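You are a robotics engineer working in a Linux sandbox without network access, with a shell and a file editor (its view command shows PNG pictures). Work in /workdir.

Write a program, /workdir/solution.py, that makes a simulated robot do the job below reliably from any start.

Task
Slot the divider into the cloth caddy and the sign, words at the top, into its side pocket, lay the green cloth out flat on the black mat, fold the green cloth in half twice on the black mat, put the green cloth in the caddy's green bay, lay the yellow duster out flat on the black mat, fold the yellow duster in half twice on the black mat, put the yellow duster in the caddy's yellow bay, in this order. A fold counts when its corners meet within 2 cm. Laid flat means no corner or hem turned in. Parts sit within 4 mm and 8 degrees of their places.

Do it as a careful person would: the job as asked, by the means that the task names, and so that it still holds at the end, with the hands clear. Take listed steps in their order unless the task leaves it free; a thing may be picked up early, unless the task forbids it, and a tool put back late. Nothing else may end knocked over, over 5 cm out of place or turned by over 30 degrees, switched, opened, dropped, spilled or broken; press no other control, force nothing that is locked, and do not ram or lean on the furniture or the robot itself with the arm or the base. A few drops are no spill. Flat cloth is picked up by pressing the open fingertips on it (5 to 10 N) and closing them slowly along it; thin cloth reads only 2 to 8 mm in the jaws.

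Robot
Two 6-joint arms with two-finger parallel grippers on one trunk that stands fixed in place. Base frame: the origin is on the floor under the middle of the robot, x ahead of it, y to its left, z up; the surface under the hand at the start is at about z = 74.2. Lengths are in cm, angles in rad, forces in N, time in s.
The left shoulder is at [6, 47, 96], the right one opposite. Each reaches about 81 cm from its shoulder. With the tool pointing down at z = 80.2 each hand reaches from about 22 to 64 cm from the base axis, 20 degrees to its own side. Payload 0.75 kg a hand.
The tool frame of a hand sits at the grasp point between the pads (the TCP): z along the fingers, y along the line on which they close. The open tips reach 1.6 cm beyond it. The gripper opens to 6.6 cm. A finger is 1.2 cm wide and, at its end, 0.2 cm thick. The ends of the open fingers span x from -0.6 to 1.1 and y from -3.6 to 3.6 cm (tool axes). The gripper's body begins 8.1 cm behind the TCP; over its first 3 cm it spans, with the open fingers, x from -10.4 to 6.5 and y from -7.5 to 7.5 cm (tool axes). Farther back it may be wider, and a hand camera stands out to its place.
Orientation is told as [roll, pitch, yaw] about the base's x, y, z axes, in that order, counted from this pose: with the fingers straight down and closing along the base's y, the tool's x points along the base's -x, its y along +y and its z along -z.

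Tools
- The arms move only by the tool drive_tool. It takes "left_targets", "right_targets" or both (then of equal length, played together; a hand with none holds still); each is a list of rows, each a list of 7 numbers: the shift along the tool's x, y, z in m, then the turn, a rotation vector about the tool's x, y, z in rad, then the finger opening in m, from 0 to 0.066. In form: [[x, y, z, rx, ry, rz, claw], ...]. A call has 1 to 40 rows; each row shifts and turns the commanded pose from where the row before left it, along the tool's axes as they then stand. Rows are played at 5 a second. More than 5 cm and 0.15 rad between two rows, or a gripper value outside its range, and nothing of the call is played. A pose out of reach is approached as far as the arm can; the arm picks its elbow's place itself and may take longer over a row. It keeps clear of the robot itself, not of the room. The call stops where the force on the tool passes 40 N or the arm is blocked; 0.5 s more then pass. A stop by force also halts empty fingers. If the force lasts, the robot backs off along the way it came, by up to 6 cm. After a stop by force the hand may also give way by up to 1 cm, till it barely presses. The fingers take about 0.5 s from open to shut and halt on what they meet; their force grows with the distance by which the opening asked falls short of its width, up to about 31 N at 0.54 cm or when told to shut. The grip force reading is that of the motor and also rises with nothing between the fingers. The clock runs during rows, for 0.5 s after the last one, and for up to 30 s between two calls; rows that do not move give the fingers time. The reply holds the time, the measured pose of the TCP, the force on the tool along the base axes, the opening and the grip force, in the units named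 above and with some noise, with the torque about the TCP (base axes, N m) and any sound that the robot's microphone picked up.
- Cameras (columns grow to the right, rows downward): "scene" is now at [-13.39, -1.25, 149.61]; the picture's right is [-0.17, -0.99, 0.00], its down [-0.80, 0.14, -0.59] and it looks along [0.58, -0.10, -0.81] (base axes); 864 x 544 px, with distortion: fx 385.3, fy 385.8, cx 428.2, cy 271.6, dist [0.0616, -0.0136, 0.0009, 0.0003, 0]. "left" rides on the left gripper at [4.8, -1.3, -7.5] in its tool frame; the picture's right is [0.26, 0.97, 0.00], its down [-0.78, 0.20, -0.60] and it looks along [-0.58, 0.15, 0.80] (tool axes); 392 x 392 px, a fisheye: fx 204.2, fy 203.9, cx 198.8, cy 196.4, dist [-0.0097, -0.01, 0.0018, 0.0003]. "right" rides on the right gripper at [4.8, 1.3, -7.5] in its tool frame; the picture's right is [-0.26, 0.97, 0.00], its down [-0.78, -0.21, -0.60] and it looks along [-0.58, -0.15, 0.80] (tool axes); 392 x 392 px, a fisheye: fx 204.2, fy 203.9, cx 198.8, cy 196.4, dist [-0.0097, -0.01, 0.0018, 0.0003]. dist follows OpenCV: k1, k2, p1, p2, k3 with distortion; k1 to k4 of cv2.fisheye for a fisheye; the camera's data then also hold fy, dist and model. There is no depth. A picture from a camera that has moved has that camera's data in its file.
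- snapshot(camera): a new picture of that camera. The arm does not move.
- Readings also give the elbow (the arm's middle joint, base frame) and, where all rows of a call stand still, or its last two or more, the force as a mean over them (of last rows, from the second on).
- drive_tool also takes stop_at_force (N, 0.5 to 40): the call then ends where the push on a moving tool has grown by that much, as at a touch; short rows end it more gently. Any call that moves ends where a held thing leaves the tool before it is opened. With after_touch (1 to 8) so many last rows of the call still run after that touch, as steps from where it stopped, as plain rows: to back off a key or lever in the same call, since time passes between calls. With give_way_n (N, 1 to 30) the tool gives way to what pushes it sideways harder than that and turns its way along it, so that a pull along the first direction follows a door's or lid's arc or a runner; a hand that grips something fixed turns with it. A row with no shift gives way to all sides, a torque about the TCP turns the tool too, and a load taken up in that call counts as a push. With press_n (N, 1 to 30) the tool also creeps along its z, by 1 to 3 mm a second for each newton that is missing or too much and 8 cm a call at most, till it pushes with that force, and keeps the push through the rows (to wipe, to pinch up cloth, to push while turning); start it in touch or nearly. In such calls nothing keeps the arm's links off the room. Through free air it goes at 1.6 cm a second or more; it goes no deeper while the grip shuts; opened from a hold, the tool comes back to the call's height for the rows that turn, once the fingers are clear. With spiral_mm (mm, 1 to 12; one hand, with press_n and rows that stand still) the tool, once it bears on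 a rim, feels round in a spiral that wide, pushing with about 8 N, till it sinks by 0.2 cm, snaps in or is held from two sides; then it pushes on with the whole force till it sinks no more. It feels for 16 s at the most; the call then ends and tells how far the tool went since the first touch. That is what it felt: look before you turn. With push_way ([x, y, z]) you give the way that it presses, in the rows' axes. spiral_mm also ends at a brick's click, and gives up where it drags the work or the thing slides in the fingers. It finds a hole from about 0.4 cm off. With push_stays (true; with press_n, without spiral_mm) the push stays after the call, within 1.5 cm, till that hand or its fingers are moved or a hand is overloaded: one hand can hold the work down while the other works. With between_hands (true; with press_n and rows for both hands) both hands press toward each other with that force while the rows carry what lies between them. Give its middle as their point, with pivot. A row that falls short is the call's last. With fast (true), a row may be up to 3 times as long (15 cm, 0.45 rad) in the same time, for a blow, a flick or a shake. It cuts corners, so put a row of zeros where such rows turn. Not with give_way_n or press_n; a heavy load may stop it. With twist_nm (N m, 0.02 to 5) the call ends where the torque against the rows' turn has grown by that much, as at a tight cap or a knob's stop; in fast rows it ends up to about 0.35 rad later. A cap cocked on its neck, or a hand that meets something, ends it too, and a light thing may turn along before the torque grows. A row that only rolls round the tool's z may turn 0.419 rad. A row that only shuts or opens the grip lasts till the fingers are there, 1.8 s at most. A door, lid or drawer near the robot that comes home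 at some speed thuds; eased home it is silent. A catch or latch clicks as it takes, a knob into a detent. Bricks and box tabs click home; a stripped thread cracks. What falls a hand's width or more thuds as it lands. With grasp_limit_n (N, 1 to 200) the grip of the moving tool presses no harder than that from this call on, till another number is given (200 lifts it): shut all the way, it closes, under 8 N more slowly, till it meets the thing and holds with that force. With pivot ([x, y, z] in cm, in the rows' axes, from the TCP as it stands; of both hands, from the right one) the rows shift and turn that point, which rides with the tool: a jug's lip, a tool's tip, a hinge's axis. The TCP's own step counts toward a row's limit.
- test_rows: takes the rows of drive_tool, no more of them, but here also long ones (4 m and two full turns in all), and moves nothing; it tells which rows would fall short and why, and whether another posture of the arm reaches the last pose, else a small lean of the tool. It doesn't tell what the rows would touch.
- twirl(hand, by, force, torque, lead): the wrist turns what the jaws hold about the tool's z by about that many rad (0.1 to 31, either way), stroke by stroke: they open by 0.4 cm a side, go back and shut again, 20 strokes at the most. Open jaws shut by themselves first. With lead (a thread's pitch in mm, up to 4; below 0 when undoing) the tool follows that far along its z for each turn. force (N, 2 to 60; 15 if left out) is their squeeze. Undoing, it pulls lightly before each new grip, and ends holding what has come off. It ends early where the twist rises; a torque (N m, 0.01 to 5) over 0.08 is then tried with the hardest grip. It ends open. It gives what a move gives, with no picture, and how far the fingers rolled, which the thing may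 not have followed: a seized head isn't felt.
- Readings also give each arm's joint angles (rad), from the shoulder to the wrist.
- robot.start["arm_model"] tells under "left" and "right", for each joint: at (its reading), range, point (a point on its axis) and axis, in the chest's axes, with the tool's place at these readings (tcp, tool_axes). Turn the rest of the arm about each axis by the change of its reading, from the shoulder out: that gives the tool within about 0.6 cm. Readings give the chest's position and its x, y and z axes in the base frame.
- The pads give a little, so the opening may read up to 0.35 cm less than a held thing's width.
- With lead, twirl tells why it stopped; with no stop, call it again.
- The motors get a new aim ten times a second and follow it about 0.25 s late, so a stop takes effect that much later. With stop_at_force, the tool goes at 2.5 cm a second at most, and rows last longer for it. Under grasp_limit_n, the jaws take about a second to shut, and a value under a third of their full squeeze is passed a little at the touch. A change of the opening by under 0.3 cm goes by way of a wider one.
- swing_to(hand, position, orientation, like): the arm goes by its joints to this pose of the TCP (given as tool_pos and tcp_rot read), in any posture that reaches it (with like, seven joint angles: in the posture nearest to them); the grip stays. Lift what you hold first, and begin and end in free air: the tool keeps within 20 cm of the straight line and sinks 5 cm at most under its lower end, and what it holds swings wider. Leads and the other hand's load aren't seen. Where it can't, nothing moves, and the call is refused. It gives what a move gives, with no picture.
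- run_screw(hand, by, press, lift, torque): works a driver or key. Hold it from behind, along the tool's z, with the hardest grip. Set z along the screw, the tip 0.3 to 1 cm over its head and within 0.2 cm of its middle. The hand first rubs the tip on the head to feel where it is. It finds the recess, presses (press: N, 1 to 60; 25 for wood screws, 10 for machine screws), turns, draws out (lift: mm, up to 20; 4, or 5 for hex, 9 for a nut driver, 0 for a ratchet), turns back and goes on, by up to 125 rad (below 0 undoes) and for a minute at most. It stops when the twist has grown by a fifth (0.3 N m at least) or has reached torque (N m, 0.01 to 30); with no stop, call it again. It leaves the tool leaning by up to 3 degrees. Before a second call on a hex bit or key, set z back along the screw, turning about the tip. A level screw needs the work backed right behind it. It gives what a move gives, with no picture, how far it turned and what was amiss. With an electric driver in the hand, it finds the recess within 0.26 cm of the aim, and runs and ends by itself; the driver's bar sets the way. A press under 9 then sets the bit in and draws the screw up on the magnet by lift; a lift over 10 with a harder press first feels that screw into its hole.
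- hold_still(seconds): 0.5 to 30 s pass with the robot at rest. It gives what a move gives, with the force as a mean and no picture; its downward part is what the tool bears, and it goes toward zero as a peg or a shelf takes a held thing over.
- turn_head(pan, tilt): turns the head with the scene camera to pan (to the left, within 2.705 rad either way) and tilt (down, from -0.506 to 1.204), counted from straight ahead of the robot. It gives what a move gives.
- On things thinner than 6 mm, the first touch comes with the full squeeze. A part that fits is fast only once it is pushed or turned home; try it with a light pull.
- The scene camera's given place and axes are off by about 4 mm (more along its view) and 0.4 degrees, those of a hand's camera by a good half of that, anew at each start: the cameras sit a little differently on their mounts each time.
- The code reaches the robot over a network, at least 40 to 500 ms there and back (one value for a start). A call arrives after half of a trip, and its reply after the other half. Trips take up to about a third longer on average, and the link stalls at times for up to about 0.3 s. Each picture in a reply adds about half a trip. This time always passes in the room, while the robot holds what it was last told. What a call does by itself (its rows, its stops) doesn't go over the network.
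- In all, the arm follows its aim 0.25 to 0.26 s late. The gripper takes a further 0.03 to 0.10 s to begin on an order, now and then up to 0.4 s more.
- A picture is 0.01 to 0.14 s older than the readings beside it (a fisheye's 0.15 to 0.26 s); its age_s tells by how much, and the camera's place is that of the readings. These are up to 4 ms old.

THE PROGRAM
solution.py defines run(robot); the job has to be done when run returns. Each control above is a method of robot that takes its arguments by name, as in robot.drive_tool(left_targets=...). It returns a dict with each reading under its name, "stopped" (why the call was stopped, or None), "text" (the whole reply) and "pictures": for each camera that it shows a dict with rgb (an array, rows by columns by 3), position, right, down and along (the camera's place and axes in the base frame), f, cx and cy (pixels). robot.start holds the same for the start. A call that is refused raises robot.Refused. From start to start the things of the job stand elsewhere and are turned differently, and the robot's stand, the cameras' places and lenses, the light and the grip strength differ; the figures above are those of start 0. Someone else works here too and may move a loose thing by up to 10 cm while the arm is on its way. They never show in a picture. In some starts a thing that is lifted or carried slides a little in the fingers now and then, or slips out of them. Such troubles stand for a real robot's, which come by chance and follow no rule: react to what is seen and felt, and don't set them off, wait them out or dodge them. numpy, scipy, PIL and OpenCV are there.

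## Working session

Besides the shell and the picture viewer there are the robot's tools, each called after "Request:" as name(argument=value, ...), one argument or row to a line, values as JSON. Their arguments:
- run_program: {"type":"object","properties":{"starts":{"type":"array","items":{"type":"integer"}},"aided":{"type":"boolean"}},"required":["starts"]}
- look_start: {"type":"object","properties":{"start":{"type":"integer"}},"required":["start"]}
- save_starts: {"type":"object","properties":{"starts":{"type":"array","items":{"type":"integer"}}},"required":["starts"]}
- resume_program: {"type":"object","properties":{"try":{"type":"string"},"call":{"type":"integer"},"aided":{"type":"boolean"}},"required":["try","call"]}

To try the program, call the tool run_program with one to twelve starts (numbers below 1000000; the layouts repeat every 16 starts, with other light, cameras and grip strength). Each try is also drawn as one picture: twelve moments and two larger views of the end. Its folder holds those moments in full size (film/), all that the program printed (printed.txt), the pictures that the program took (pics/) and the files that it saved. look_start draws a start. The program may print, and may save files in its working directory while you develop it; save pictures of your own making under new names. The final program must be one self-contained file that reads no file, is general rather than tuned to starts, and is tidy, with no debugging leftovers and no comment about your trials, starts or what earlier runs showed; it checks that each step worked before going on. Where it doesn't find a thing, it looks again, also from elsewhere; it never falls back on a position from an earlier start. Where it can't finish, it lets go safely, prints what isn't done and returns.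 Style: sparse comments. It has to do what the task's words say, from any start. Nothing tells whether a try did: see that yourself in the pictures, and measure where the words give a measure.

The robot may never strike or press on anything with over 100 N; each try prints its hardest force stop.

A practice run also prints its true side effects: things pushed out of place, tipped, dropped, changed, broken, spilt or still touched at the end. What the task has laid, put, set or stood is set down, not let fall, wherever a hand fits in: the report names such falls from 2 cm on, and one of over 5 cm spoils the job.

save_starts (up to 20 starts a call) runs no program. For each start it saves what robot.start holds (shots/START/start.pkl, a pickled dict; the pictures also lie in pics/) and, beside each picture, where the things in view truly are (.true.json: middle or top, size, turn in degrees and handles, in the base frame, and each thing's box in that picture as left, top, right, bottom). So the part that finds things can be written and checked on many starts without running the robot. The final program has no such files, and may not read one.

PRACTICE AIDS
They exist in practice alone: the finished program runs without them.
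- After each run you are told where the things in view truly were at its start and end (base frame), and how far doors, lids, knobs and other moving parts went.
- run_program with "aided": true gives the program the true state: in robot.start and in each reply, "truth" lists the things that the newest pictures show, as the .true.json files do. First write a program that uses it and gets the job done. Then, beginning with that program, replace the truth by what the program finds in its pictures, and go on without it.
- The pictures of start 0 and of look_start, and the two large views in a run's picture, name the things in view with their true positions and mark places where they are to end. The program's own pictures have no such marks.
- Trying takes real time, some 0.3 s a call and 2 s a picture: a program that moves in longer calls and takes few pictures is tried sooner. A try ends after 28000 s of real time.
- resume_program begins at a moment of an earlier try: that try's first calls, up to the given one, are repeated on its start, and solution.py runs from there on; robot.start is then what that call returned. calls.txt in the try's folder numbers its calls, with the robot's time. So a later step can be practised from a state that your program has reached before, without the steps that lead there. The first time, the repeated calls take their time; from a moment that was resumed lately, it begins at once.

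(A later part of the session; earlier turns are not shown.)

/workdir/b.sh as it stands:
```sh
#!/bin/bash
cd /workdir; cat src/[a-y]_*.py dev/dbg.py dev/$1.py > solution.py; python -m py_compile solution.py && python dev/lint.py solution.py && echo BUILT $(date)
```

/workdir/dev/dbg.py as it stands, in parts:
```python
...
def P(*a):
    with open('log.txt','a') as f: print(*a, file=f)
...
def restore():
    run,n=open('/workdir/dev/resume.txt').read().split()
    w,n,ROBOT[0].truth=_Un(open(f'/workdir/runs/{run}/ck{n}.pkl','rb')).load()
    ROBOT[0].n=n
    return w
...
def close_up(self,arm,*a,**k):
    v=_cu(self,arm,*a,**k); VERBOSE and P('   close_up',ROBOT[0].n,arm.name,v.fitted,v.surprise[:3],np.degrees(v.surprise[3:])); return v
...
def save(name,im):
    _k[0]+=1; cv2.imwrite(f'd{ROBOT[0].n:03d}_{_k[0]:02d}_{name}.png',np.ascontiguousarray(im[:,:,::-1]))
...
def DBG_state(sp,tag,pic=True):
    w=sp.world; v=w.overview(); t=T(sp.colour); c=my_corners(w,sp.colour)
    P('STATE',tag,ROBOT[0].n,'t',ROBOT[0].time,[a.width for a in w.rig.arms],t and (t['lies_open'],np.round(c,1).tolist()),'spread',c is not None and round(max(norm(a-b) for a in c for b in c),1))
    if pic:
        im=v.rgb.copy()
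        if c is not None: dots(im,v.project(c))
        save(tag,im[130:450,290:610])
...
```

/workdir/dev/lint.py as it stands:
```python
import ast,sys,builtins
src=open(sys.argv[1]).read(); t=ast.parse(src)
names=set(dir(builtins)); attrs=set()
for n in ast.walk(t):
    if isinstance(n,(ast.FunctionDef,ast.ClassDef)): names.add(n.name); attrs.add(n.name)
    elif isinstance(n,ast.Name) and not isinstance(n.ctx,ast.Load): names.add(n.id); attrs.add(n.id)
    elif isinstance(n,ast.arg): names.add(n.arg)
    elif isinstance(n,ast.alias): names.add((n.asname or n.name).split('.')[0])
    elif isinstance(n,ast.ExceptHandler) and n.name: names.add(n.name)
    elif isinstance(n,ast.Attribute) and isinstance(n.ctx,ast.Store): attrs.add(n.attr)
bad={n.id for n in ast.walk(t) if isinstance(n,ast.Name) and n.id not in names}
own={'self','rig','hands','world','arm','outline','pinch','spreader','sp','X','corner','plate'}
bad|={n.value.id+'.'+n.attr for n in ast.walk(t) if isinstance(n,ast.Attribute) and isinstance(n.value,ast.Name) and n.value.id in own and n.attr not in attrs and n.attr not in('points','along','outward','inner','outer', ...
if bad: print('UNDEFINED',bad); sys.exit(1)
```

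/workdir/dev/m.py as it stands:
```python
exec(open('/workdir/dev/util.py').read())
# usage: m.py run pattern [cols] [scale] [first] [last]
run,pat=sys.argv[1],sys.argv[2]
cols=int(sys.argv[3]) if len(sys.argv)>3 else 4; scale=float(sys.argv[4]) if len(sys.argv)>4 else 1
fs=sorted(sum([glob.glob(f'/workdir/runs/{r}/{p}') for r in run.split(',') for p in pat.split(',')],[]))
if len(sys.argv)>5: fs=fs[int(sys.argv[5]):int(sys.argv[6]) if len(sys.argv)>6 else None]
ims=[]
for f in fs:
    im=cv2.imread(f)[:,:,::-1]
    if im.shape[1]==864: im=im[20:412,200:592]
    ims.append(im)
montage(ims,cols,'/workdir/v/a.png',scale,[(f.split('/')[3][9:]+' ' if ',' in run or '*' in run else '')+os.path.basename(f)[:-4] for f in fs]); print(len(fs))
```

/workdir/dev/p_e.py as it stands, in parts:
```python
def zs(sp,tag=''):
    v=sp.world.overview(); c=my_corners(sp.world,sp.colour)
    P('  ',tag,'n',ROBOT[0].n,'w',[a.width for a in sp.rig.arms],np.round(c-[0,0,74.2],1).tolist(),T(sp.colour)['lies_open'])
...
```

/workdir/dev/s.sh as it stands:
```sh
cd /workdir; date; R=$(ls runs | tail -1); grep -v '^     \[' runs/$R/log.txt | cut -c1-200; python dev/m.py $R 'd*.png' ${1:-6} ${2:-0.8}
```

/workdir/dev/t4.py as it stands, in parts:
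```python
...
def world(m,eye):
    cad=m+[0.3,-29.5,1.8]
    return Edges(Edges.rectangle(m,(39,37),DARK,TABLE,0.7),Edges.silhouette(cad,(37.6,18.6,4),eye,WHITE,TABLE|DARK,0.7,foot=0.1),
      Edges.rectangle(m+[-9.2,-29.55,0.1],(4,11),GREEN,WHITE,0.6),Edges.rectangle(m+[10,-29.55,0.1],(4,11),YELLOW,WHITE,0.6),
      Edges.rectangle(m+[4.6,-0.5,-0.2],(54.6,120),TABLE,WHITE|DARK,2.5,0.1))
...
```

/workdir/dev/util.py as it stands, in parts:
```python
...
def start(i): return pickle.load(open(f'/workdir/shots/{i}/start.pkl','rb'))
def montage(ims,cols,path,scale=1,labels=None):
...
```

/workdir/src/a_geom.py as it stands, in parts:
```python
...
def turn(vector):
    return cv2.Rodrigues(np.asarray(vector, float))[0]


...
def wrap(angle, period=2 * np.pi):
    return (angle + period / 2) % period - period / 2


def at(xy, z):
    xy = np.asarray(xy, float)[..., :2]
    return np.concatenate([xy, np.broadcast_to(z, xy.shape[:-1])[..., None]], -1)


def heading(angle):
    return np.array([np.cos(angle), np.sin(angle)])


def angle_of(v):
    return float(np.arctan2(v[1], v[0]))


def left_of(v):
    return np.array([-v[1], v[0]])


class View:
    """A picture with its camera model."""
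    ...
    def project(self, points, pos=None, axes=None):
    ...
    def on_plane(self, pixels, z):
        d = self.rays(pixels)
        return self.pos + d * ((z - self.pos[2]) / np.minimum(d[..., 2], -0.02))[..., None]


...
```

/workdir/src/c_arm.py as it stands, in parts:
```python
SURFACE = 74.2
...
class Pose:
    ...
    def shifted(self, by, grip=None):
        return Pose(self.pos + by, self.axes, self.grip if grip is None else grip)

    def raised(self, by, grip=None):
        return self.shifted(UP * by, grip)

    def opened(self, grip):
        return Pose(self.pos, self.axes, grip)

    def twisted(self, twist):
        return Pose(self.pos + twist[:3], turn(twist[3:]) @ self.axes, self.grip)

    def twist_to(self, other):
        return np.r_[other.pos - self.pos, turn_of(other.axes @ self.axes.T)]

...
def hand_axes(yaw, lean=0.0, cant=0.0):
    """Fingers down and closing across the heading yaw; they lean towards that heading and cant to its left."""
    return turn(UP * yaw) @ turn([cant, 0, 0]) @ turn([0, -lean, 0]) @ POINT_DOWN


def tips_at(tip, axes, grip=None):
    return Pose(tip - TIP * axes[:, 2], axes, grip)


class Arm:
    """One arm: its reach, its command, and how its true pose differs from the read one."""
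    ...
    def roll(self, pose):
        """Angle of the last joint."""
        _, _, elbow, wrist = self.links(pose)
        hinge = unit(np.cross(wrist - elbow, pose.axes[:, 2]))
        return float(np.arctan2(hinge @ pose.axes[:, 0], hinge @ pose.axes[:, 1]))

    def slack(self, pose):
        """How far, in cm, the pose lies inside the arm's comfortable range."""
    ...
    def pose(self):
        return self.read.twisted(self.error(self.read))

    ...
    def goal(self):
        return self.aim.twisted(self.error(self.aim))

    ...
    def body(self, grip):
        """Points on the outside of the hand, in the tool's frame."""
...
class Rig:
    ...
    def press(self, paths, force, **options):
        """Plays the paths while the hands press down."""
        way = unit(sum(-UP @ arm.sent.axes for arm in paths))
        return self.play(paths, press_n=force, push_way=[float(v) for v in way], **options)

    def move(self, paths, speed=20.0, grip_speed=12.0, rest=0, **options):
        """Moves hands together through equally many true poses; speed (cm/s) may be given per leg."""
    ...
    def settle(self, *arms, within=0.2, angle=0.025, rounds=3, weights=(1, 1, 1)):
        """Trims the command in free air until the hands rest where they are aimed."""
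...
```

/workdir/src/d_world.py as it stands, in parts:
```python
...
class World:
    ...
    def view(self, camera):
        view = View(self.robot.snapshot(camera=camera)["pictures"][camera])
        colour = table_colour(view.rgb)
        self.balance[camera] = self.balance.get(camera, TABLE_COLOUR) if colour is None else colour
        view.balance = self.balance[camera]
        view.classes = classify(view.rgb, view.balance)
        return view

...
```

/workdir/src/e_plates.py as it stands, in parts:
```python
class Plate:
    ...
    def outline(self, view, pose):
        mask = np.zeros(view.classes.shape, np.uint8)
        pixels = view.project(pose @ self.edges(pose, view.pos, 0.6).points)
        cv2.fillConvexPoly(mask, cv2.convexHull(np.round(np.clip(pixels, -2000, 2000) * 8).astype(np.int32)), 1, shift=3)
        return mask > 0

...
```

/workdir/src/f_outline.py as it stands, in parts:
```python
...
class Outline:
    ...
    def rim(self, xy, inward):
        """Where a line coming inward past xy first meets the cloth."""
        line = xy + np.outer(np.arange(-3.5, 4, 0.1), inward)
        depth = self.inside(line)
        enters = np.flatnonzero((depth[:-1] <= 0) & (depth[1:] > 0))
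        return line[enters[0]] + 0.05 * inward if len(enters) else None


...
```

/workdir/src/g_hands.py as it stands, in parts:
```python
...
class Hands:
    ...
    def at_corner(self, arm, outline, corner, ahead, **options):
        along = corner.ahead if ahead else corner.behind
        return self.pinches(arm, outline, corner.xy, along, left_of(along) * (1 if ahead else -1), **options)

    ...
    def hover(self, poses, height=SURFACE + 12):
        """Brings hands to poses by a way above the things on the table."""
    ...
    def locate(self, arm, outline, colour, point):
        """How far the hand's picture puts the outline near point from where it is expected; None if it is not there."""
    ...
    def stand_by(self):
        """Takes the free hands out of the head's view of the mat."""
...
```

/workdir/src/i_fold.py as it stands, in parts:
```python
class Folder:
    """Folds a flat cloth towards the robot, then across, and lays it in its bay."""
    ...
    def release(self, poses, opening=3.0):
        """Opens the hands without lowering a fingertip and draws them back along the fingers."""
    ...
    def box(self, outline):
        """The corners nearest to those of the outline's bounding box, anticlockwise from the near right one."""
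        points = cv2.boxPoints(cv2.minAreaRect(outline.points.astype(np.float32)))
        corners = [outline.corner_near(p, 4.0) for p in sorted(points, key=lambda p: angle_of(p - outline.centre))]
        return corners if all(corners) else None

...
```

```bash
cd /workdir; bash dev/s.sh 8 0.85 | grep -v locate
```

```text
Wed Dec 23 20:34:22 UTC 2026
T near bite 1.5 g0 2.6 stack 0.1 cmax 0.0 F 6 share 1.0 -> [0.19, 0.0] [ 0.2 -0. ] [-0.1 -0.2]
   ! 315 525.4 ['stopped in row 4 (left hand): the held thing left the tool; the commanded pose is now the measured one']
T nside bite 1.5 g0 2.6 stack 0.1 cmax 0.0 F 6 share 0.0 -> [0.0, 0.0] [0.1 0.1] [0.2 0.2]
   ! 329 541.7 ['stopped in row 3 (right hand): the force on the tool passed its limit at 40 N (the readings are from after the stop) (hand on the other arm); the commanded pose is now the measured on
T near bite 1.2 g0 2.4 stack 0.1 cmax 0.3 F 6 share 0.5 -> [0.1, 0.0] [0.5 1.3] [2.1 2.2]
   ! 335 549.3 ["stopped in row 6 (left hand): the force on the tool passed its limit at 40 N (the readings are from after the stop) (hand on the robot's body); the commanded pose is now the measured 
T nside bite 1.8 g0 3.0 stack 0.1 cmax 0.3 F 6 share 0.5 -> [0.19, 0.16] [0.1 0.1] [0.6 0.2]
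no pinch
T nside bite 1.5 g0 2.6 stack 0.2 cmax 0.4 F 6 share 0.5 -> [0.16, 0.13] [ 0.  -0.1] [ 0.9 -0.1]
   ! 377 605.9 ['stopped in row 8 (right hand): the held thing left the tool; the commanded pose is now the measured one']
T far bite 1.5 g0 2.6 stack 0.1 cmax 0.0 F 6 share 0.5 -> [0.19, 0.16] [ 0.  -0.4] [-0.4 -0.9]
T fside bite 1.5 g0 2.6 stack 0.15 cmax 0.4 F 6 share 0.5 -> [0.19, 0.16] [0.1 0.2] [0.7 0.3]
STATE end 399 t 633.0 [3.49, 3.49] (0.95, [[29.5, 10.5, 74.8], [32.4, -16.7, 74.4], [58.7, -15.0, 74.7], [54.6, 10.6, 75.0]]) spread 38.8
15
```

View /workdir/v/a.png

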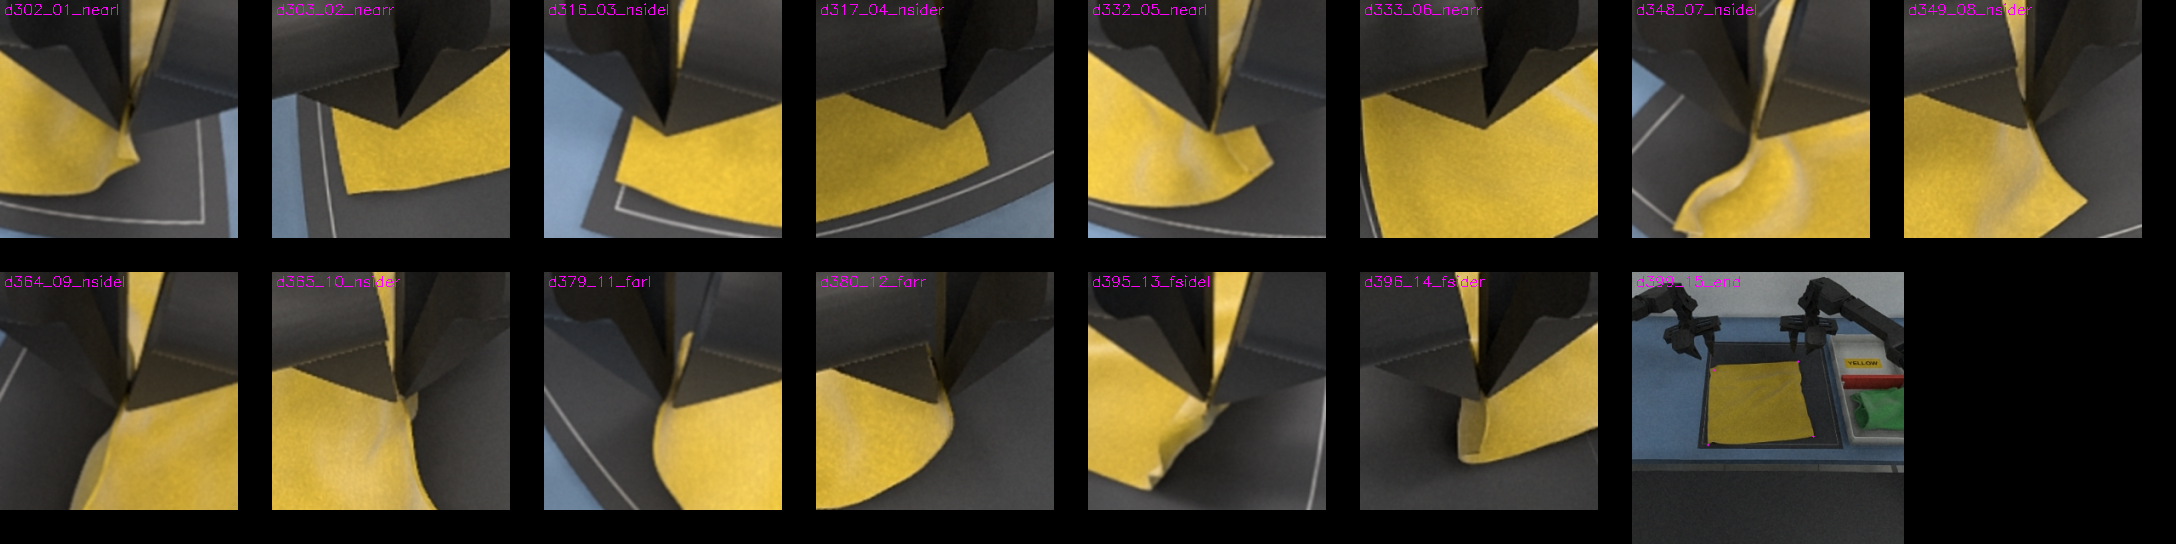

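```bash
cd /workdir; ls runs/029_start48/film | head -20; python - <<'E'
import cv2,glob
f=sorted(glob.glob('runs/029_start48/film/*'))
im=cv2.imread('runs/029_start48/film.png'); print(im.shape)
cv2.imwrite('v/a.png',im[int(im.shape[0]*.55):])
E
grep -n "335\|334\|333" runs/029_start48/calls.txt
```

```text
00_485s.png
01_485s.png
02_485s.png
03_504s.png
04_533s.png
05_533s.png
06_575s.png
07_576s.png
08_596s.png
09_614s.png
10_633s.png
11_633s.png
(1000, 1280, 3)
213:213 333.0 s drive_tool
214:214 333.0 s snapshot
215:215 335.9 s drive_tool
216:216 335.9 s snapshot
333:333 546.0 s snapshot
334:334 547.6 s drive_tool
335:335 549.3 s drive_tool
```

View /workdir/v/a.png

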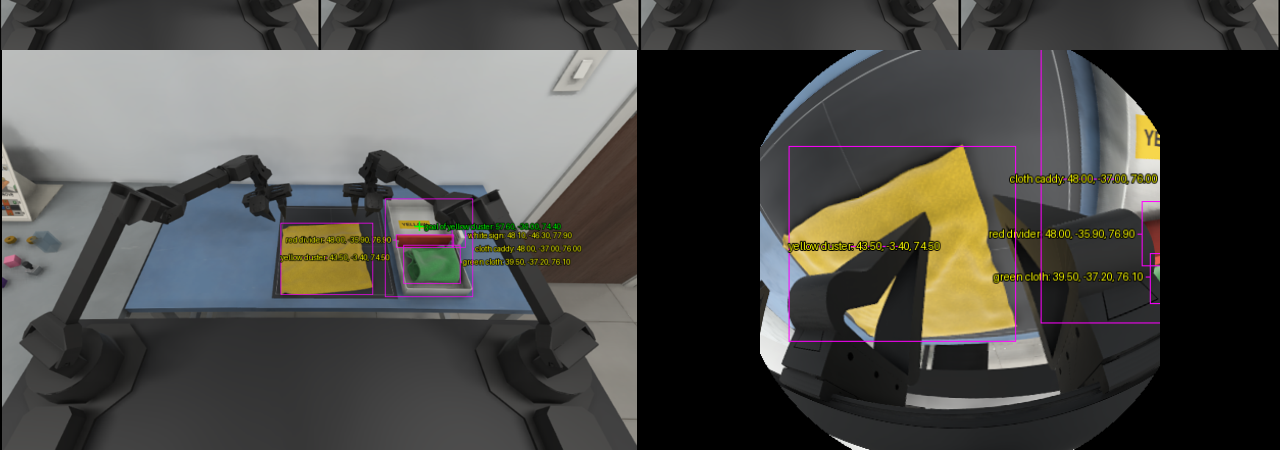

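```bash
cd /workdir; cat dev/util.py | head -40; python - <<'E'
import pickle,numpy as np
exec(open('src/a_geom.py').read())
s=pickle.load(open('shots/1/start.pkl','rb'))
print(s['arm_model']['left']['point'], s['chest position'])
v=View(s['pictures']['scene'])
g=v.rgb.astype(float).mean(-1)
for col in (330,430,530):
    prof=g[330:480,col-3:col+4].mean(1); print(col,[ (330+k,int(prof[k])) for k in range(0,150,5)])
for row in (380,390,400,410):
    print(row,[np.round(v.on_plane(np.array([400.,row]),z),1).tolist() for z in (74,85,88,90)])
E
```

```text
import sys, pickle, json, glob, os
import numpy as np, cv2
np.set_printoptions(precision=2, suppress=True, linewidth=170)
def loadpic(path):
    d=json.load(open(path[:-4]+'.json')); d['rgb']=cv2.imread(path)[:,:,::-1].copy(); return d
def truth(i):
    return {t['name']:t for t in json.load(open(f'/workdir/shots/{i}/pics/000_scene.true.json'))['things']}
def start(i): return pickle.load(open(f'/workdir/shots/{i}/start.pkl','rb'))
def montage(ims,cols,path,scale=1,labels=None):
    ims=[cv2.resize(np.ascontiguousarray(i),None,fx=scale,fy=scale,interpolation=cv2.INTER_CUBIC if scale>1 else cv2.INTER_AREA) for i in ims]
    ims=[np.dstack([i]*3) if i.ndim==2 else i for i in ims]
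    h=max(i.shape[0] for i in ims); w=max(i.shape[1] for i in ims)
    rows=(len(ims)+cols-1)//cols
    out=np.zeros((rows*h,cols*w,3),np.uint8)
    for k,i in enumerate(ims):
        y,x=k//cols*h,k%cols*w
        out[y:y+i.shape[0],x:x+i.shape[1]]=i
        if labels: cv2.putText(out,str(labels[k]),(x+3,y+14),0,0.5,(255,0,255),1)
    cv2.imwrite(path,out[:,:,::-1])
[[6.0, 47.0, -4.8], [6.0, 47.0, 0.0], [6.0, 47.0, 0.0], [11.91, 36.79, 28.22], [21.92, 19.52, 29.52], [26.92, 10.88, 30.17], [26.79, 11.09, 19.69]] [-0.02, -0.0, 96.01]
330 [(330, 125), (335, 124), (340, 73), (345, 84), (350, 84), (355, 55), (360, 54), (365, 54), (370, 54), (375, 54), (380, 55), (385, 56), (390, 58), (395, 60), (400, 62), (405, 61), (410, 62), (415, 64), (420, 64), (425, 64), (430, 65), (435, 65), (440, 65), (445, 66), (450, 66), (455, 67), (460, 66), (465, 68), (470, 67), (475, 69)]
430 [(330, 124), (335, 61), (340, 81), (345, 84), (350, 52), (355, 56), (360, 56), (365, 57), (370, 58), (375, 60), (380, 61), (385, 61), (390, 62), (395, 63), (400, 65), (405, 65), (410, 65), (415, 66), (420, 67), (425, 68), (430, 68), (435, 69), (440, 70), (445, 70), (450, 70), (455, 72), (460, 71), (465, 72), (470, 72), (475, 72)]
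530 [(330, 140), (335, 75), (340, 110), (345, 105), (350, 60), (355, 60), (360, 59), (365, 59), (370, 59), (375, 60), (380, 60), (385, 60), (390, 61), (395, 64), (400, 66), (405, 69), (410, 70), (415, 74), (420, 77), (425, 80), (430, 82), (435, 83), (440, 83), (445, 83), (450, 85), (455, 85), (460, 86), (465, 86), (470, 87), (475, 87)]
380 [[16.1, 3.8, 74.0], [11.8, 3.2, 85.0], [10.7, 3.0, 88.0], [9.9, 2.9, 90.0]]
390 [[14.3, 3.8, 74.0], [10.3, 3.2, 85.0], [9.2, 3.0, 88.0], [8.4, 2.9, 90.0]]
400 [[12.6, 3.8, 74.0], [8.8, 3.2, 85.0], [7.7, 3.0, 88.0], [7.0, 2.9, 90.0]]
410 [[10.8, 3.8, 74.0], [7.3, 3.2, 85.0], [6.3, 3.0, 88.0], [5.7, 2.9, 90.0]]
```

```bash
cd /workdir; cat > dev/t12.py <<'E'
import pickle,glob
for f in sorted(glob.glob('src/[a-c]_*.py')): exec(open(f).read())
s=pickle.load(open('shots/1/start.pkl','rb')); L=Arm('left',s)
for skew in (0,0.4,0.785,1.2,1.57):
  for x,y in ((57,14),(58.5,11),(60,11),(60,14)):
    n=heading(np.pi+skew); out=[]
    for cant in (0.0,0.3,0.45):
        best=None
        for flip in (0,np.pi):
          yaw=angle_of(left_of(n))+flip
          for lean in sorted(np.arange(-.5,.61,.05),key=abs):
            ax=turn(at(-left_of(n),0.)*cant)@hand_axes(yaw,lean)
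            p=tips_at(at(np.array([x,y])+np.array([-1.5,-1.5]),SURFACE),ax)
            if L.slack(p)>0.4:
                if best is None or abs(lean)<abs(best[0]): best=(round(lean,2),flip>0,round(L.roll(p),1))
                break
        out.append(best)
    print(skew,(x,y),out)
E
python dev/t12.py
```

```text
0 (57, 14) [(np.float64(0.15), False, 1.0), None, None]
0 (58.5, 11) [(np.float64(0.45), False, 1.3), None, None]
0 (60, 11) [None, None, None]
0 (60, 14) [(np.float64(0.45), False, 1.3), None, None]
0.4 (57, 14) [(np.float64(0.1), False, 0.6), (np.float64(0.35), False, 0.8), (np.float64(0.5), False, 1.0)]
0.4 (58.5, 11) [(np.float64(0.25), False, 0.6), (np.float64(0.55), False, 1.0), None]
0.4 (60, 11) [(np.float64(0.35), False, 0.7), None, None]
0.4 (60, 14) [(np.float64(0.25), False, 0.7), (np.float64(0.55), False, 1.0), None]
0.785 (57, 14) [(np.float64(0.1), False, 0.2), (np.float64(0.15), False, 0.4), (np.float64(0.25), False, 0.5)]
0.785 (58.5, 11) [(np.float64(0.25), False, 0.2), (np.float64(0.3), False, 0.4), (np.float64(0.4), False, 0.5)]
0.785 (60, 11) [(np.float64(0.3), False, 0.2), (np.float64(0.4), False, 0.5), (np.float64(0.45), False, 0.6)]
0.785 (60, 14) [(np.float64(0.2), False, 0.2), (np.float64(0.3), False, 0.4), (np.float64(0.4), False, 0.6)]
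1.2 (57, 14) [(np.float64(0.1), False, -0.3), (np.float64(0.05), False, -0.0), (np.float64(0.05), False, 0.1)]
1.2 (58.5, 11) [(np.float64(0.25), False, -0.3), (np.float64(0.2), False, -0.1), (np.float64(0.2), False, 0.1)]
1.2 (60, 11) [(np.float64(0.3), False, -0.3), (np.float64(0.25), False, -0.1), (np.float64(0.25), False, 0.1)]
1.2 (60, 14) [(np.float64(0.2), False, -0.2), (np.float64(0.15), False, -0.0), (np.float64(0.2), False, 0.1)]
1.57 (57, 14) [(np.float64(0.1), False, -0.6), (np.float64(-0.0), False, -0.4), (np.float64(-0.0), False, -0.2)]
1.57 (58.5, 11) [(np.float64(0.3), False, -0.8), (np.float64(0.1), False, -0.5), (np.float64(-0.0), False, -0.3)]
1.57 (60, 11) [(np.float64(0.4), False, -0.9), (np.float64(0.15), False, -0.5), (np.float64(0.1), False, -0.3)]
1.57 (60, 14) [(np.float64(0.25), False, -0.7), (np.float64(0.05), False, -0.4), (np.float64(-0.0), False, -0.3)]
```

```bash
cd /workdir; cat >> dev/x3.py <<'E'
def shot2(sp,arm,tag):
    v=sp.world.view(arm.name); c=v.project(arm.read.tip).astype(int); save(tag,cv2.resize(v.rgb[c[1]-55:c[1]+45,c[0]-50:c[0]+50][::-1,::-1],(250,250),interpolation=cv2.INTER_CUBIC))
def fine(sp,arm,rim,n,yaw,lean,bite,g0,stack,cmax,force,gs,o,share=0.5,tag='f'):
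    h=sp.hands; rig=sp.rig; shift=np.zeros(2)
    def tilt(g):
        c=min(np.arcsin(min(stack/max(g,0.3),1)),cmax)
        ax=turn(at(-left_of(n),0.)*c)@hand_axes(yaw,lean)
        inner=at(rim+shift+n*(bite-(1-share)*(g0-g)/2),SURFACE+g*np.sin(c))
        return tips_at(inner-at(n*np.cos(c),np.sin(c))*g/2,ax,g)
    h.hover({arm:tilt(g0).raised(5)})
    s=h.locate(arm,o,sp.colour,rim); shift=shift if s is None else s
    rig.move({arm:tilt(g0).raised(1.3)},10,rest=1); rig.settle(arm,within=0.12,rounds=3,weights=(1,1,.4))
    rig.move({arm:tilt(g0).raised(-.4)},4)
    last=g0
    for g1 in gs:
        k=max(1,int(round((last-g1)/0.35)))
        grips=np.r_[[last]*2,np.linspace(last,g1,k+1)[1:],g1]
        rig.press({arm:[arm.aim.twisted(tilt(last).twist_to(tilt(g))).opened(g).shifted(arm.aim.axes[:,0]*0.012*(j%2)) for j,g in enumerate(grips)]},force)
        last=g1
        if len(gs)>1 or 1: shot2(sp,arm,tag+'%.1f'%arm.width)
    P('T',tag,'bite',bite,'g0',g0,'stack',stack,'cmax',cmax,'F',force,'->',arm.width,(arm.pose.tip-tilt(0).tip)[:2]@n)
    rig.move({arm:arm.pose.shifted(at(n*1.5,4.5),0.0)},8,rest=1); shot2(sp,arm,tag+'up%.2f'%arm.width)
    end=tilt(0).shifted(at(n*0,1.2)); rig.move({arm:end},8,rest=1); Folder(sp).release({arm:end},2.0); shot2(sp,arm,tag+'free')
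E
cat > dev/e.py <<'E'
DBG_aim=lambda *a:None
@guarded
def run(robot):
    sp=restore(); h=sp.hands; L,R=sp.rig.arms
    for k,(arm,diag,bite,g0,stack,cmax,force) in enumerate(((L,1,2.2,3.2,0.12,0.45,6),(R,1,2.2,3.2,0.3,0.45,6),(L,0,1.8,2.8,0.12,0.45,8),(R,0,1.8,2.8,0.3,0.45,8))):
        h.stand_by(); o=h.outline(sp.colour); nr,fr,fl,nl=Folder(sp).box(o); c=nl if arm is L else nr
        if diag: n=c.inward; rim=c.xy
        else:
            al=c.behind if arm is L else c.ahead; n=left_of(al)*(-1 if arm is L else 1); rim=o.rim(c.xy+7*al,n)
        yaw=min([angle_of(left_of(n)),angle_of(-left_of(n))],key=lambda y:abs(wrap(y)))
        fine(sp,arm,rim,n,yaw,0.1,bite,g0,stack,cmax,force,(2.0,1.5,1.0,0.5,0),o,tag='abcd'[k])
E
cat dev/x3.py dev/e.py > dev/p_e.py; ./b.sh p_e
```

```text
BUILT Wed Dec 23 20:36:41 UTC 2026
```

Request:
resume_program(
  try="025_start48",
  call=291,
  aided=true,
)

```text
start 48: the program ran to its end; ended at 591 s after 94 calls; force stops 0; side effects: none; picture: runs/030_start48/film.png
truly, at the start (base frame, cm): red divider middle [49.1, -4.4, 76.7], turned -99.0 degrees; white sign middle [39.9, -11.1, 77.7], turned -113.0 degrees; green cloth middle [36.3, 24.5, 76.8], its own corners [[39.5, 33.0, 74.5], [32.6, 26.1, 74.3], [31.8, 15.7, 74.4], [36.8, 34.6, 78.0]], 19% lying open; black mat top [47.7, -6.5, 74.2], turned -90.0 degrees; caddy's green bay top [38.4, -36.0, 74.4], turned -90.0 degrees; yellow duster middle [56.7, 24.0, 75.5], its own corners [[58.2, 31.0, 74.1], [60.7, 19.9, 74.1], [59.5, 19.0, 77.2], [52.8, 35.1, 74.2]], 31% lying open; caddy's yellow bay top [57.6, -36.0, 74.4], turned -90.0 degrees; cloth caddy middle [48.0, -37.0, 76.0], turned -90.0 degrees
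truly, at the end (base frame, cm): red divider middle [48.0, -35.9, 76.9], turned -90.0 degrees; white sign middle [48.1, -46.3, 77.9], turned -180.0 degrees; green cloth middle [39.5, -37.2, 76.1], its own corners [[43.5, -31.1, 77.9], [45.4, -32.0, 75.9], [44.8, -30.8, 76.0], [44.7, -29.6, 74.7]], 25% lying open; black mat top [47.7, -6.5, 74.2], turned -90.0 degrees; caddy's green bay top [38.4, -36.0, 74.4], turned -90.0 degrees; yellow duster middle [41.8, -3.5, 74.6], its own corners [[30.7, 10.6, 74.3], [29.2, -15.6, 74.3], [53.1, -18.0, 75.7], [53.1, 8.5, 75.3]], 90% lying open; cloth caddy middle [48.0, -37.0, 76.0], turned -90.0 degrees
```

```bash
cd /workdir; bash dev/s.sh 7 1 | grep -v locate
```

```text
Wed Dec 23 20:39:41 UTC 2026
T a bite 2.2 g0 3.2 stack 0.12 cmax 0.45 F 6 -> 0.06 1.9158748257843974
   ! 330 532.2 ['right hand out of reach, approached as far as the arm can: row 1 (row 1: joint 6 at its end (1 is at the shoulder); short by 0.7 cm and 0.017 rad)']
   ! 334 534.6 ['right hand out of reach, approached as far as the arm can: row 1 (row 1: joint 6 at its end (1 is at the shoulder); short by 0.1 cm and 0.0 rad)']
T b bite 2.2 g0 3.2 stack 0.3 cmax 0.45 F 6 -> 0.19 0.8282178637864025
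T c bite 1.8 g0 2.8 stack 0.12 cmax 0.45 F 8 -> 0.0 2.6656347470903676
T d bite 1.8 g0 2.8 stack 0.3 cmax 0.45 F 8 -> 0.0 0.1824094325891999
28
```

View /workdir/v/a.png

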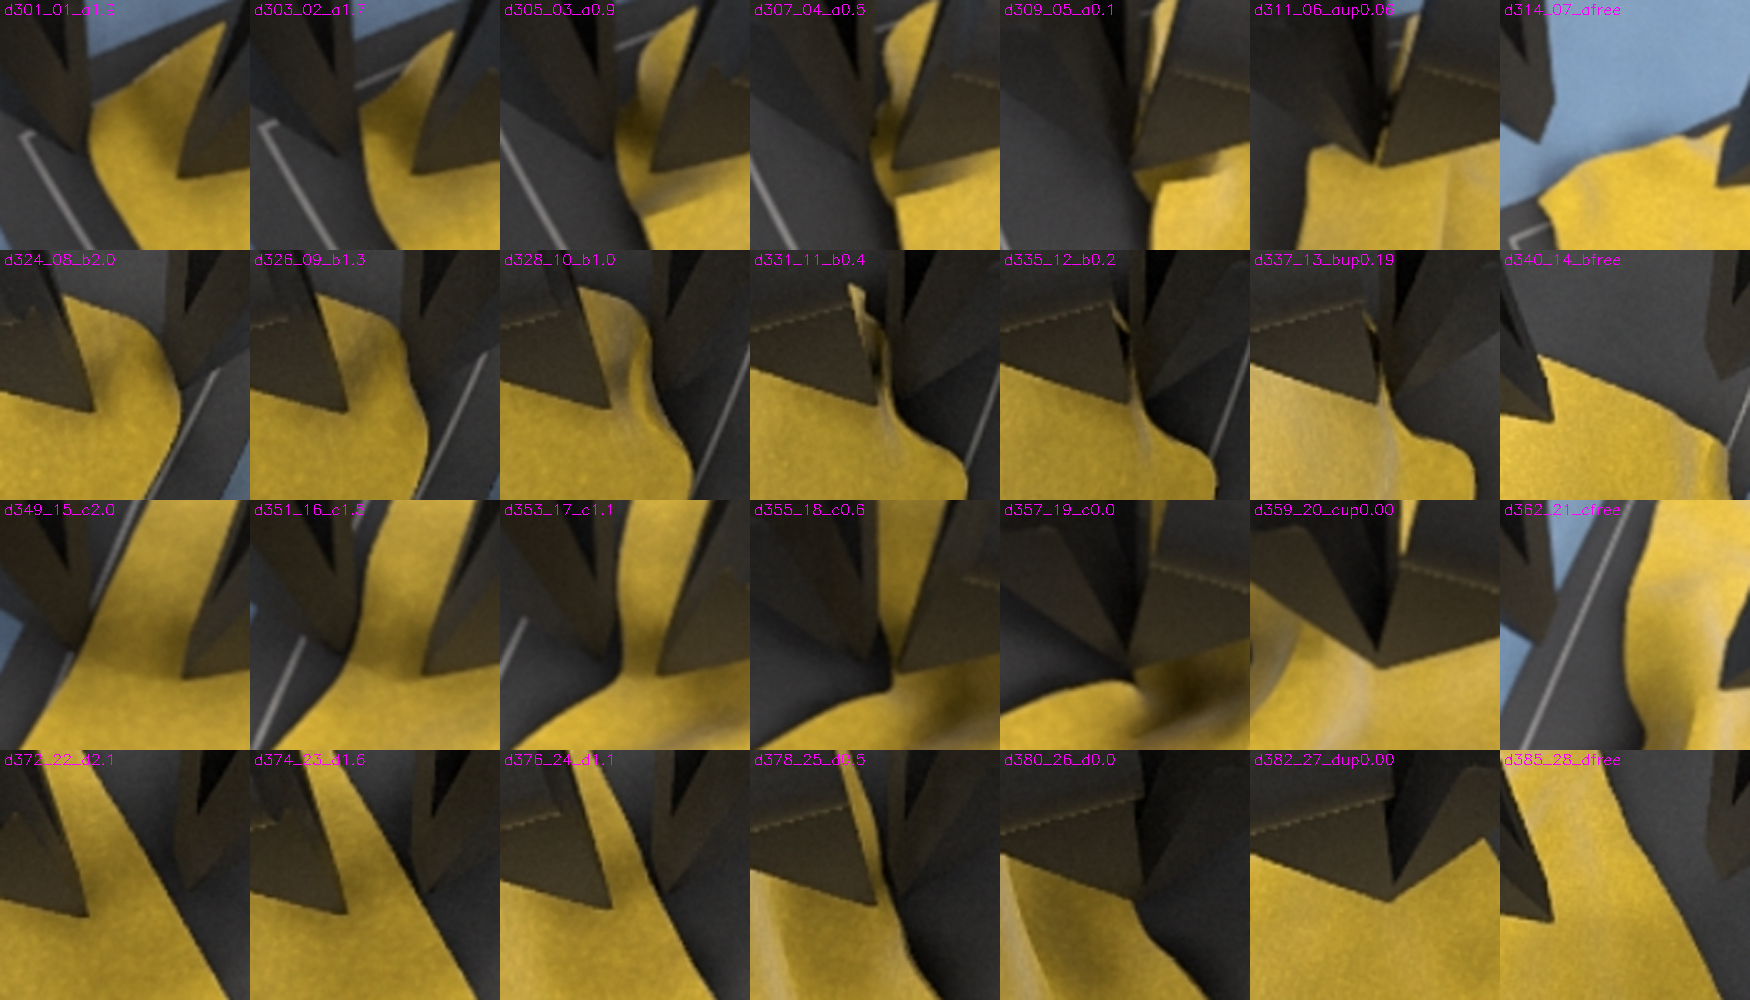

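```bash
cd /workdir; cat >> dev/x3.py <<'E'
def shot3(sp,arm,pt,tag):
    v=sp.world.close_up(arm,learn=False); c=v.project(at(pt,SURFACE+.3)).astype(int)
    im=np.pad(v.rgb,((100,100),(100,100),(0,0)))[c[1]+40:c[1]+160,c[0]+40:c[0]+160]
    save(tag,cv2.resize(im[::-1,::-1],(250,250),interpolation=cv2.INTER_CUBIC))
def ridge(sp,arm,o,c,ahead,gend,tag,off=1.5,bite=2.7,g0=4.5):
    h=sp.hands; rig=sp.rig
    p=h.at_corner(arm,o,c,ahead,offsets=(off,),bite=bite,opening=g0)[0]
    h.hover({arm:p.pose.raised(5)}); s=h.locate(arm,o,sp.colour,p.rim); p.pose=p.pose.shifted(at(s if s is not None else [0,0],0.))
    shot3(sp,arm,p.rim,tag+'before')
    rig.move({arm:p.pose.raised(1.3)},10,rest=1); rig.settle(arm,within=.15,rounds=2,weights=(1,1,.4)); rig.move({arm:p.pose.raised(-.4)},4)
    grips=np.r_[[g0]*2,np.linspace(g0,gend,10)[1:],gend,gend]
    rig.press({arm:[arm.aim.shifted(arm.aim.axes[:,0]*0.012*(k%2),g) for k,g in enumerate(grips)]},6)
    p.shut=arm.pose.opened(gend)
    rig.move({arm:p.shut.shifted(at(p.inward*2,6))},8,rest=5); P(tag,'w',arm.width,rig.reply[arm.name+'_finger_force']); shot2(sp,arm,tag+'up%.2f'%arm.width)
    return p
def view_back(sp,arm,p,tag):
    sp.rig.move({arm:p.pose.raised(4,4.5)},8,rest=1); shot3(sp,arm,p.rim,tag)
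E
cat > dev/e.py <<'E'
DBG_aim=lambda *a:None
@guarded
def run(robot):
    sp=restore(); h=sp.hands; rig=sp.rig; L,R=rig.arms
    for k,(arm,gend) in enumerate(((L,0.45),(R,0.0))):
        h.stand_by(); o=h.outline(sp.colour); nr,fr,fl,nl=Folder(sp).box(o); c=nl if arm is L else nr
        t='ab'[k]
        p=ridge(sp,arm,o,c,arm is L,gend,t)
        rig.move({arm:p.shut.raised(0.7)},8,rest=1); rig.move({arm:p.shut.raised(1.0,2.0)},8,grip_speed=4); view_back(sp,arm,p,t+'free')
        robot.hold_still(seconds=20); view_back(sp,arm,p,t+'later')
        for j,d in enumerate((0.0,0.5)):
            rig.move({arm:[p.shut.shifted(at(-p.inward*d,3),0.0),p.shut.shifted(at(-p.inward*d,0.3),0.0)]},5); rig.press({arm:[arm.aim]*8},6); shot2(sp,arm,t+'pat')
            rig.move({arm:arm.goal.raised(3)},8); view_back(sp,arm,p,t+'patted')
        zs(sp,t)
    for k,(arm,gend) in enumerate(((L,0.0),(R,0.0))):
        h.stand_by(); o=h.outline(sp.colour); nr,fr,fl,nl=Folder(sp).box(o); c=nl if arm is L else nr
        t='cd'[k]
        p=ridge(sp,arm,o,c,arm is not L,gend,t,off=6,bite=(2.7,5.2)[k])
        rig.move({arm:[p.shut.raised(1.5),p.shut.raised(-0.2)]},5)
        for g0,g1 in ((0,1.5),(1.5,3),(3,4.8)):
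            rig.press({arm:[arm.aim.shifted(at(-p.inward*(g-g0)/2,0.)+arm.aim.axes[:,0]*0.012*(j%2),g) for j,g in enumerate(np.r_[g0,g0,np.linspace(g0,g1,5)[1:]])]},5); shot2(sp,arm,t+'rev')
        rig.move({arm:arm.goal.raised(3)},8); view_back(sp,arm,p,t+'free'); view_back(sp,arm,p,t+'free')
    DBG_state(sp,'end',False)
E
cat dev/x3.py dev/e.py > dev/p_e.py; ./b.sh p_e
```

```text
BUILT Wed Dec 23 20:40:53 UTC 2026
```

Request:
resume_program(
  try="025_start48",
  call=291,
  aided=true,
)

```text
start 48: the program ran to its end; ended at 645 s after 108 calls; force stops 0; side effects: none; picture: runs/031_start48/film.png
truly, at the start (base frame, cm): red divider middle [49.1, -4.4, 76.7], turned -99.0 degrees; white sign middle [39.9, -11.1, 77.7], turned -113.0 degrees; green cloth middle [36.3, 24.5, 76.8], its own corners [[39.5, 33.0, 74.5], [32.6, 26.1, 74.3], [31.8, 15.7, 74.4], [36.8, 34.6, 78.0]], 19% lying open; black mat top [47.7, -6.5, 74.2], turned -90.0 degrees; caddy's green bay top [38.4, -36.0, 74.4], turned -90.0 degrees; yellow duster middle [56.7, 24.0, 75.5], its own corners [[58.2, 31.0, 74.1], [60.7, 19.9, 74.1], [59.5, 19.0, 77.2], [52.8, 35.1, 74.2]], 31% lying open; caddy's yellow bay top [57.6, -36.0, 74.4], turned -90.0 degrees; cloth caddy middle [48.0, -37.0, 76.0], turned -90.0 degrees
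truly, at the end (base frame, cm): red divider middle [48.0, -35.9, 76.9], turned -90.0 degrees; white sign middle [48.1, -46.3, 77.9], turned -180.0 degrees; green cloth middle [39.5, -37.2, 76.1], its own corners [[43.5, -31.1, 77.9], [45.4, -32.0, 75.9], [44.8, -30.8, 76.0], [44.7, -29.6, 74.7]], 25% lying open; yellow duster middle [40.7, -1.2, 74.5], its own corners [[27.9, 12.9, 74.5], [27.9, -14.3, 74.1], [51.6, -15.5, 75.7], [51.9, 11.0, 75.3]], 91% lying open; cloth caddy middle [48.0, -37.0, 76.0], turned -90.0 degrees
```

```bash
cd /workdir; bash dev/s.sh 8 0.95 | grep -v locate
```

```text
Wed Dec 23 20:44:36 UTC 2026
a w 0.48 0.3
   a n 321 w [4.51, 4.54] [[30.4, 12.3, 0.2], [30.4, -13.8, 0.2], [55.5, -15.5, 1.4], [54.6, 10.9, 1.1]] 0.91
b w 0.22 33.3
   b n 351 w [4.51, 4.48] [[29.9, 13.0, 0.3], [28.4, -13.9, -0.1], [53.7, -16.3, 1.5], [54.6, 10.2, 1.1]] 0.95
c w 0.19 33.3
d w 0.19 32.7
STATE end 399 t 644.5 [4.48, 4.45] (0.91, [[28.5, 14.1, 74.5], [28.5, -13.1, 74.1], [52.2, -14.3, 75.7], [52.5, 12.2, 75.3]]) spread 37.0
30
```

View /workdir/v/a.png

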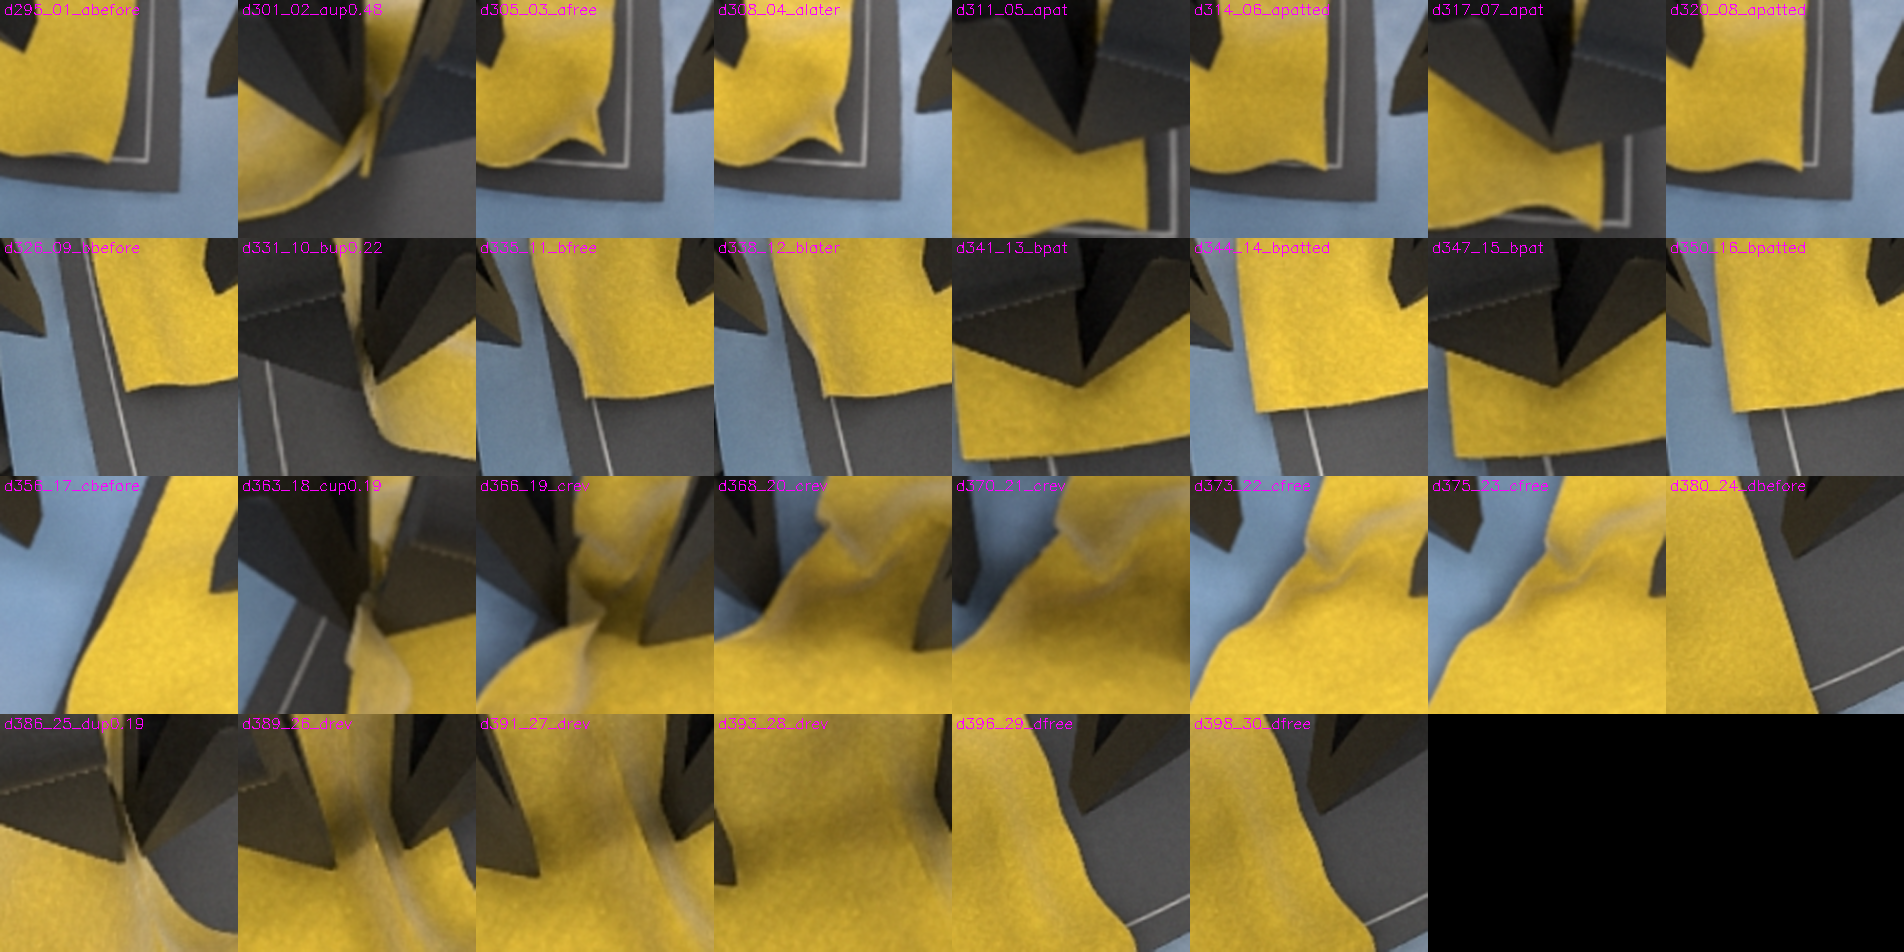

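```bash
cd /workdir; python - <<'E'
exec(open('dev/util.py').read())
for f in sorted(glob.glob('src/[a-c]_*.py')): exec(open(f).read())
ims=[]
for i in (1,5):
    s=start(i); v=View(s['pictures']['scene'])
    for name in ('left','right'):
        a=Arm(name,s); c=v.project(a.read@[0,0,-9]).astype(int); k=4
        im=cv2.resize((255*(v.rgb[c[1]-60:c[1]+60,c[0]-60:c[0]+60]/255.)**.5).astype(np.uint8),None,fx=k,fy=k,interpolation=cv2.INTER_CUBIC)
        for q in (v.project(a.read@a.body(6.6)[48:])-c+60)*k: cv2.circle(im,tuple(int(x) for x in q),2,(255,0,0),-1)
        ims.append(im)
fs=sorted(glob.glob('runs/027_start48/pics/*'))
for f in [f for f in fs if f.endswith('png') and 'scene' not in f][:3:2]:
    ims.append(cv2.resize((255*(cv2.imread(f)[::-1,::-1,::-1]/255.)**.5).astype(np.uint8),(480,480)))
montage(ims[:2]+ims[4:],4,'v/a.png')
E
```

```text
(no output)
```

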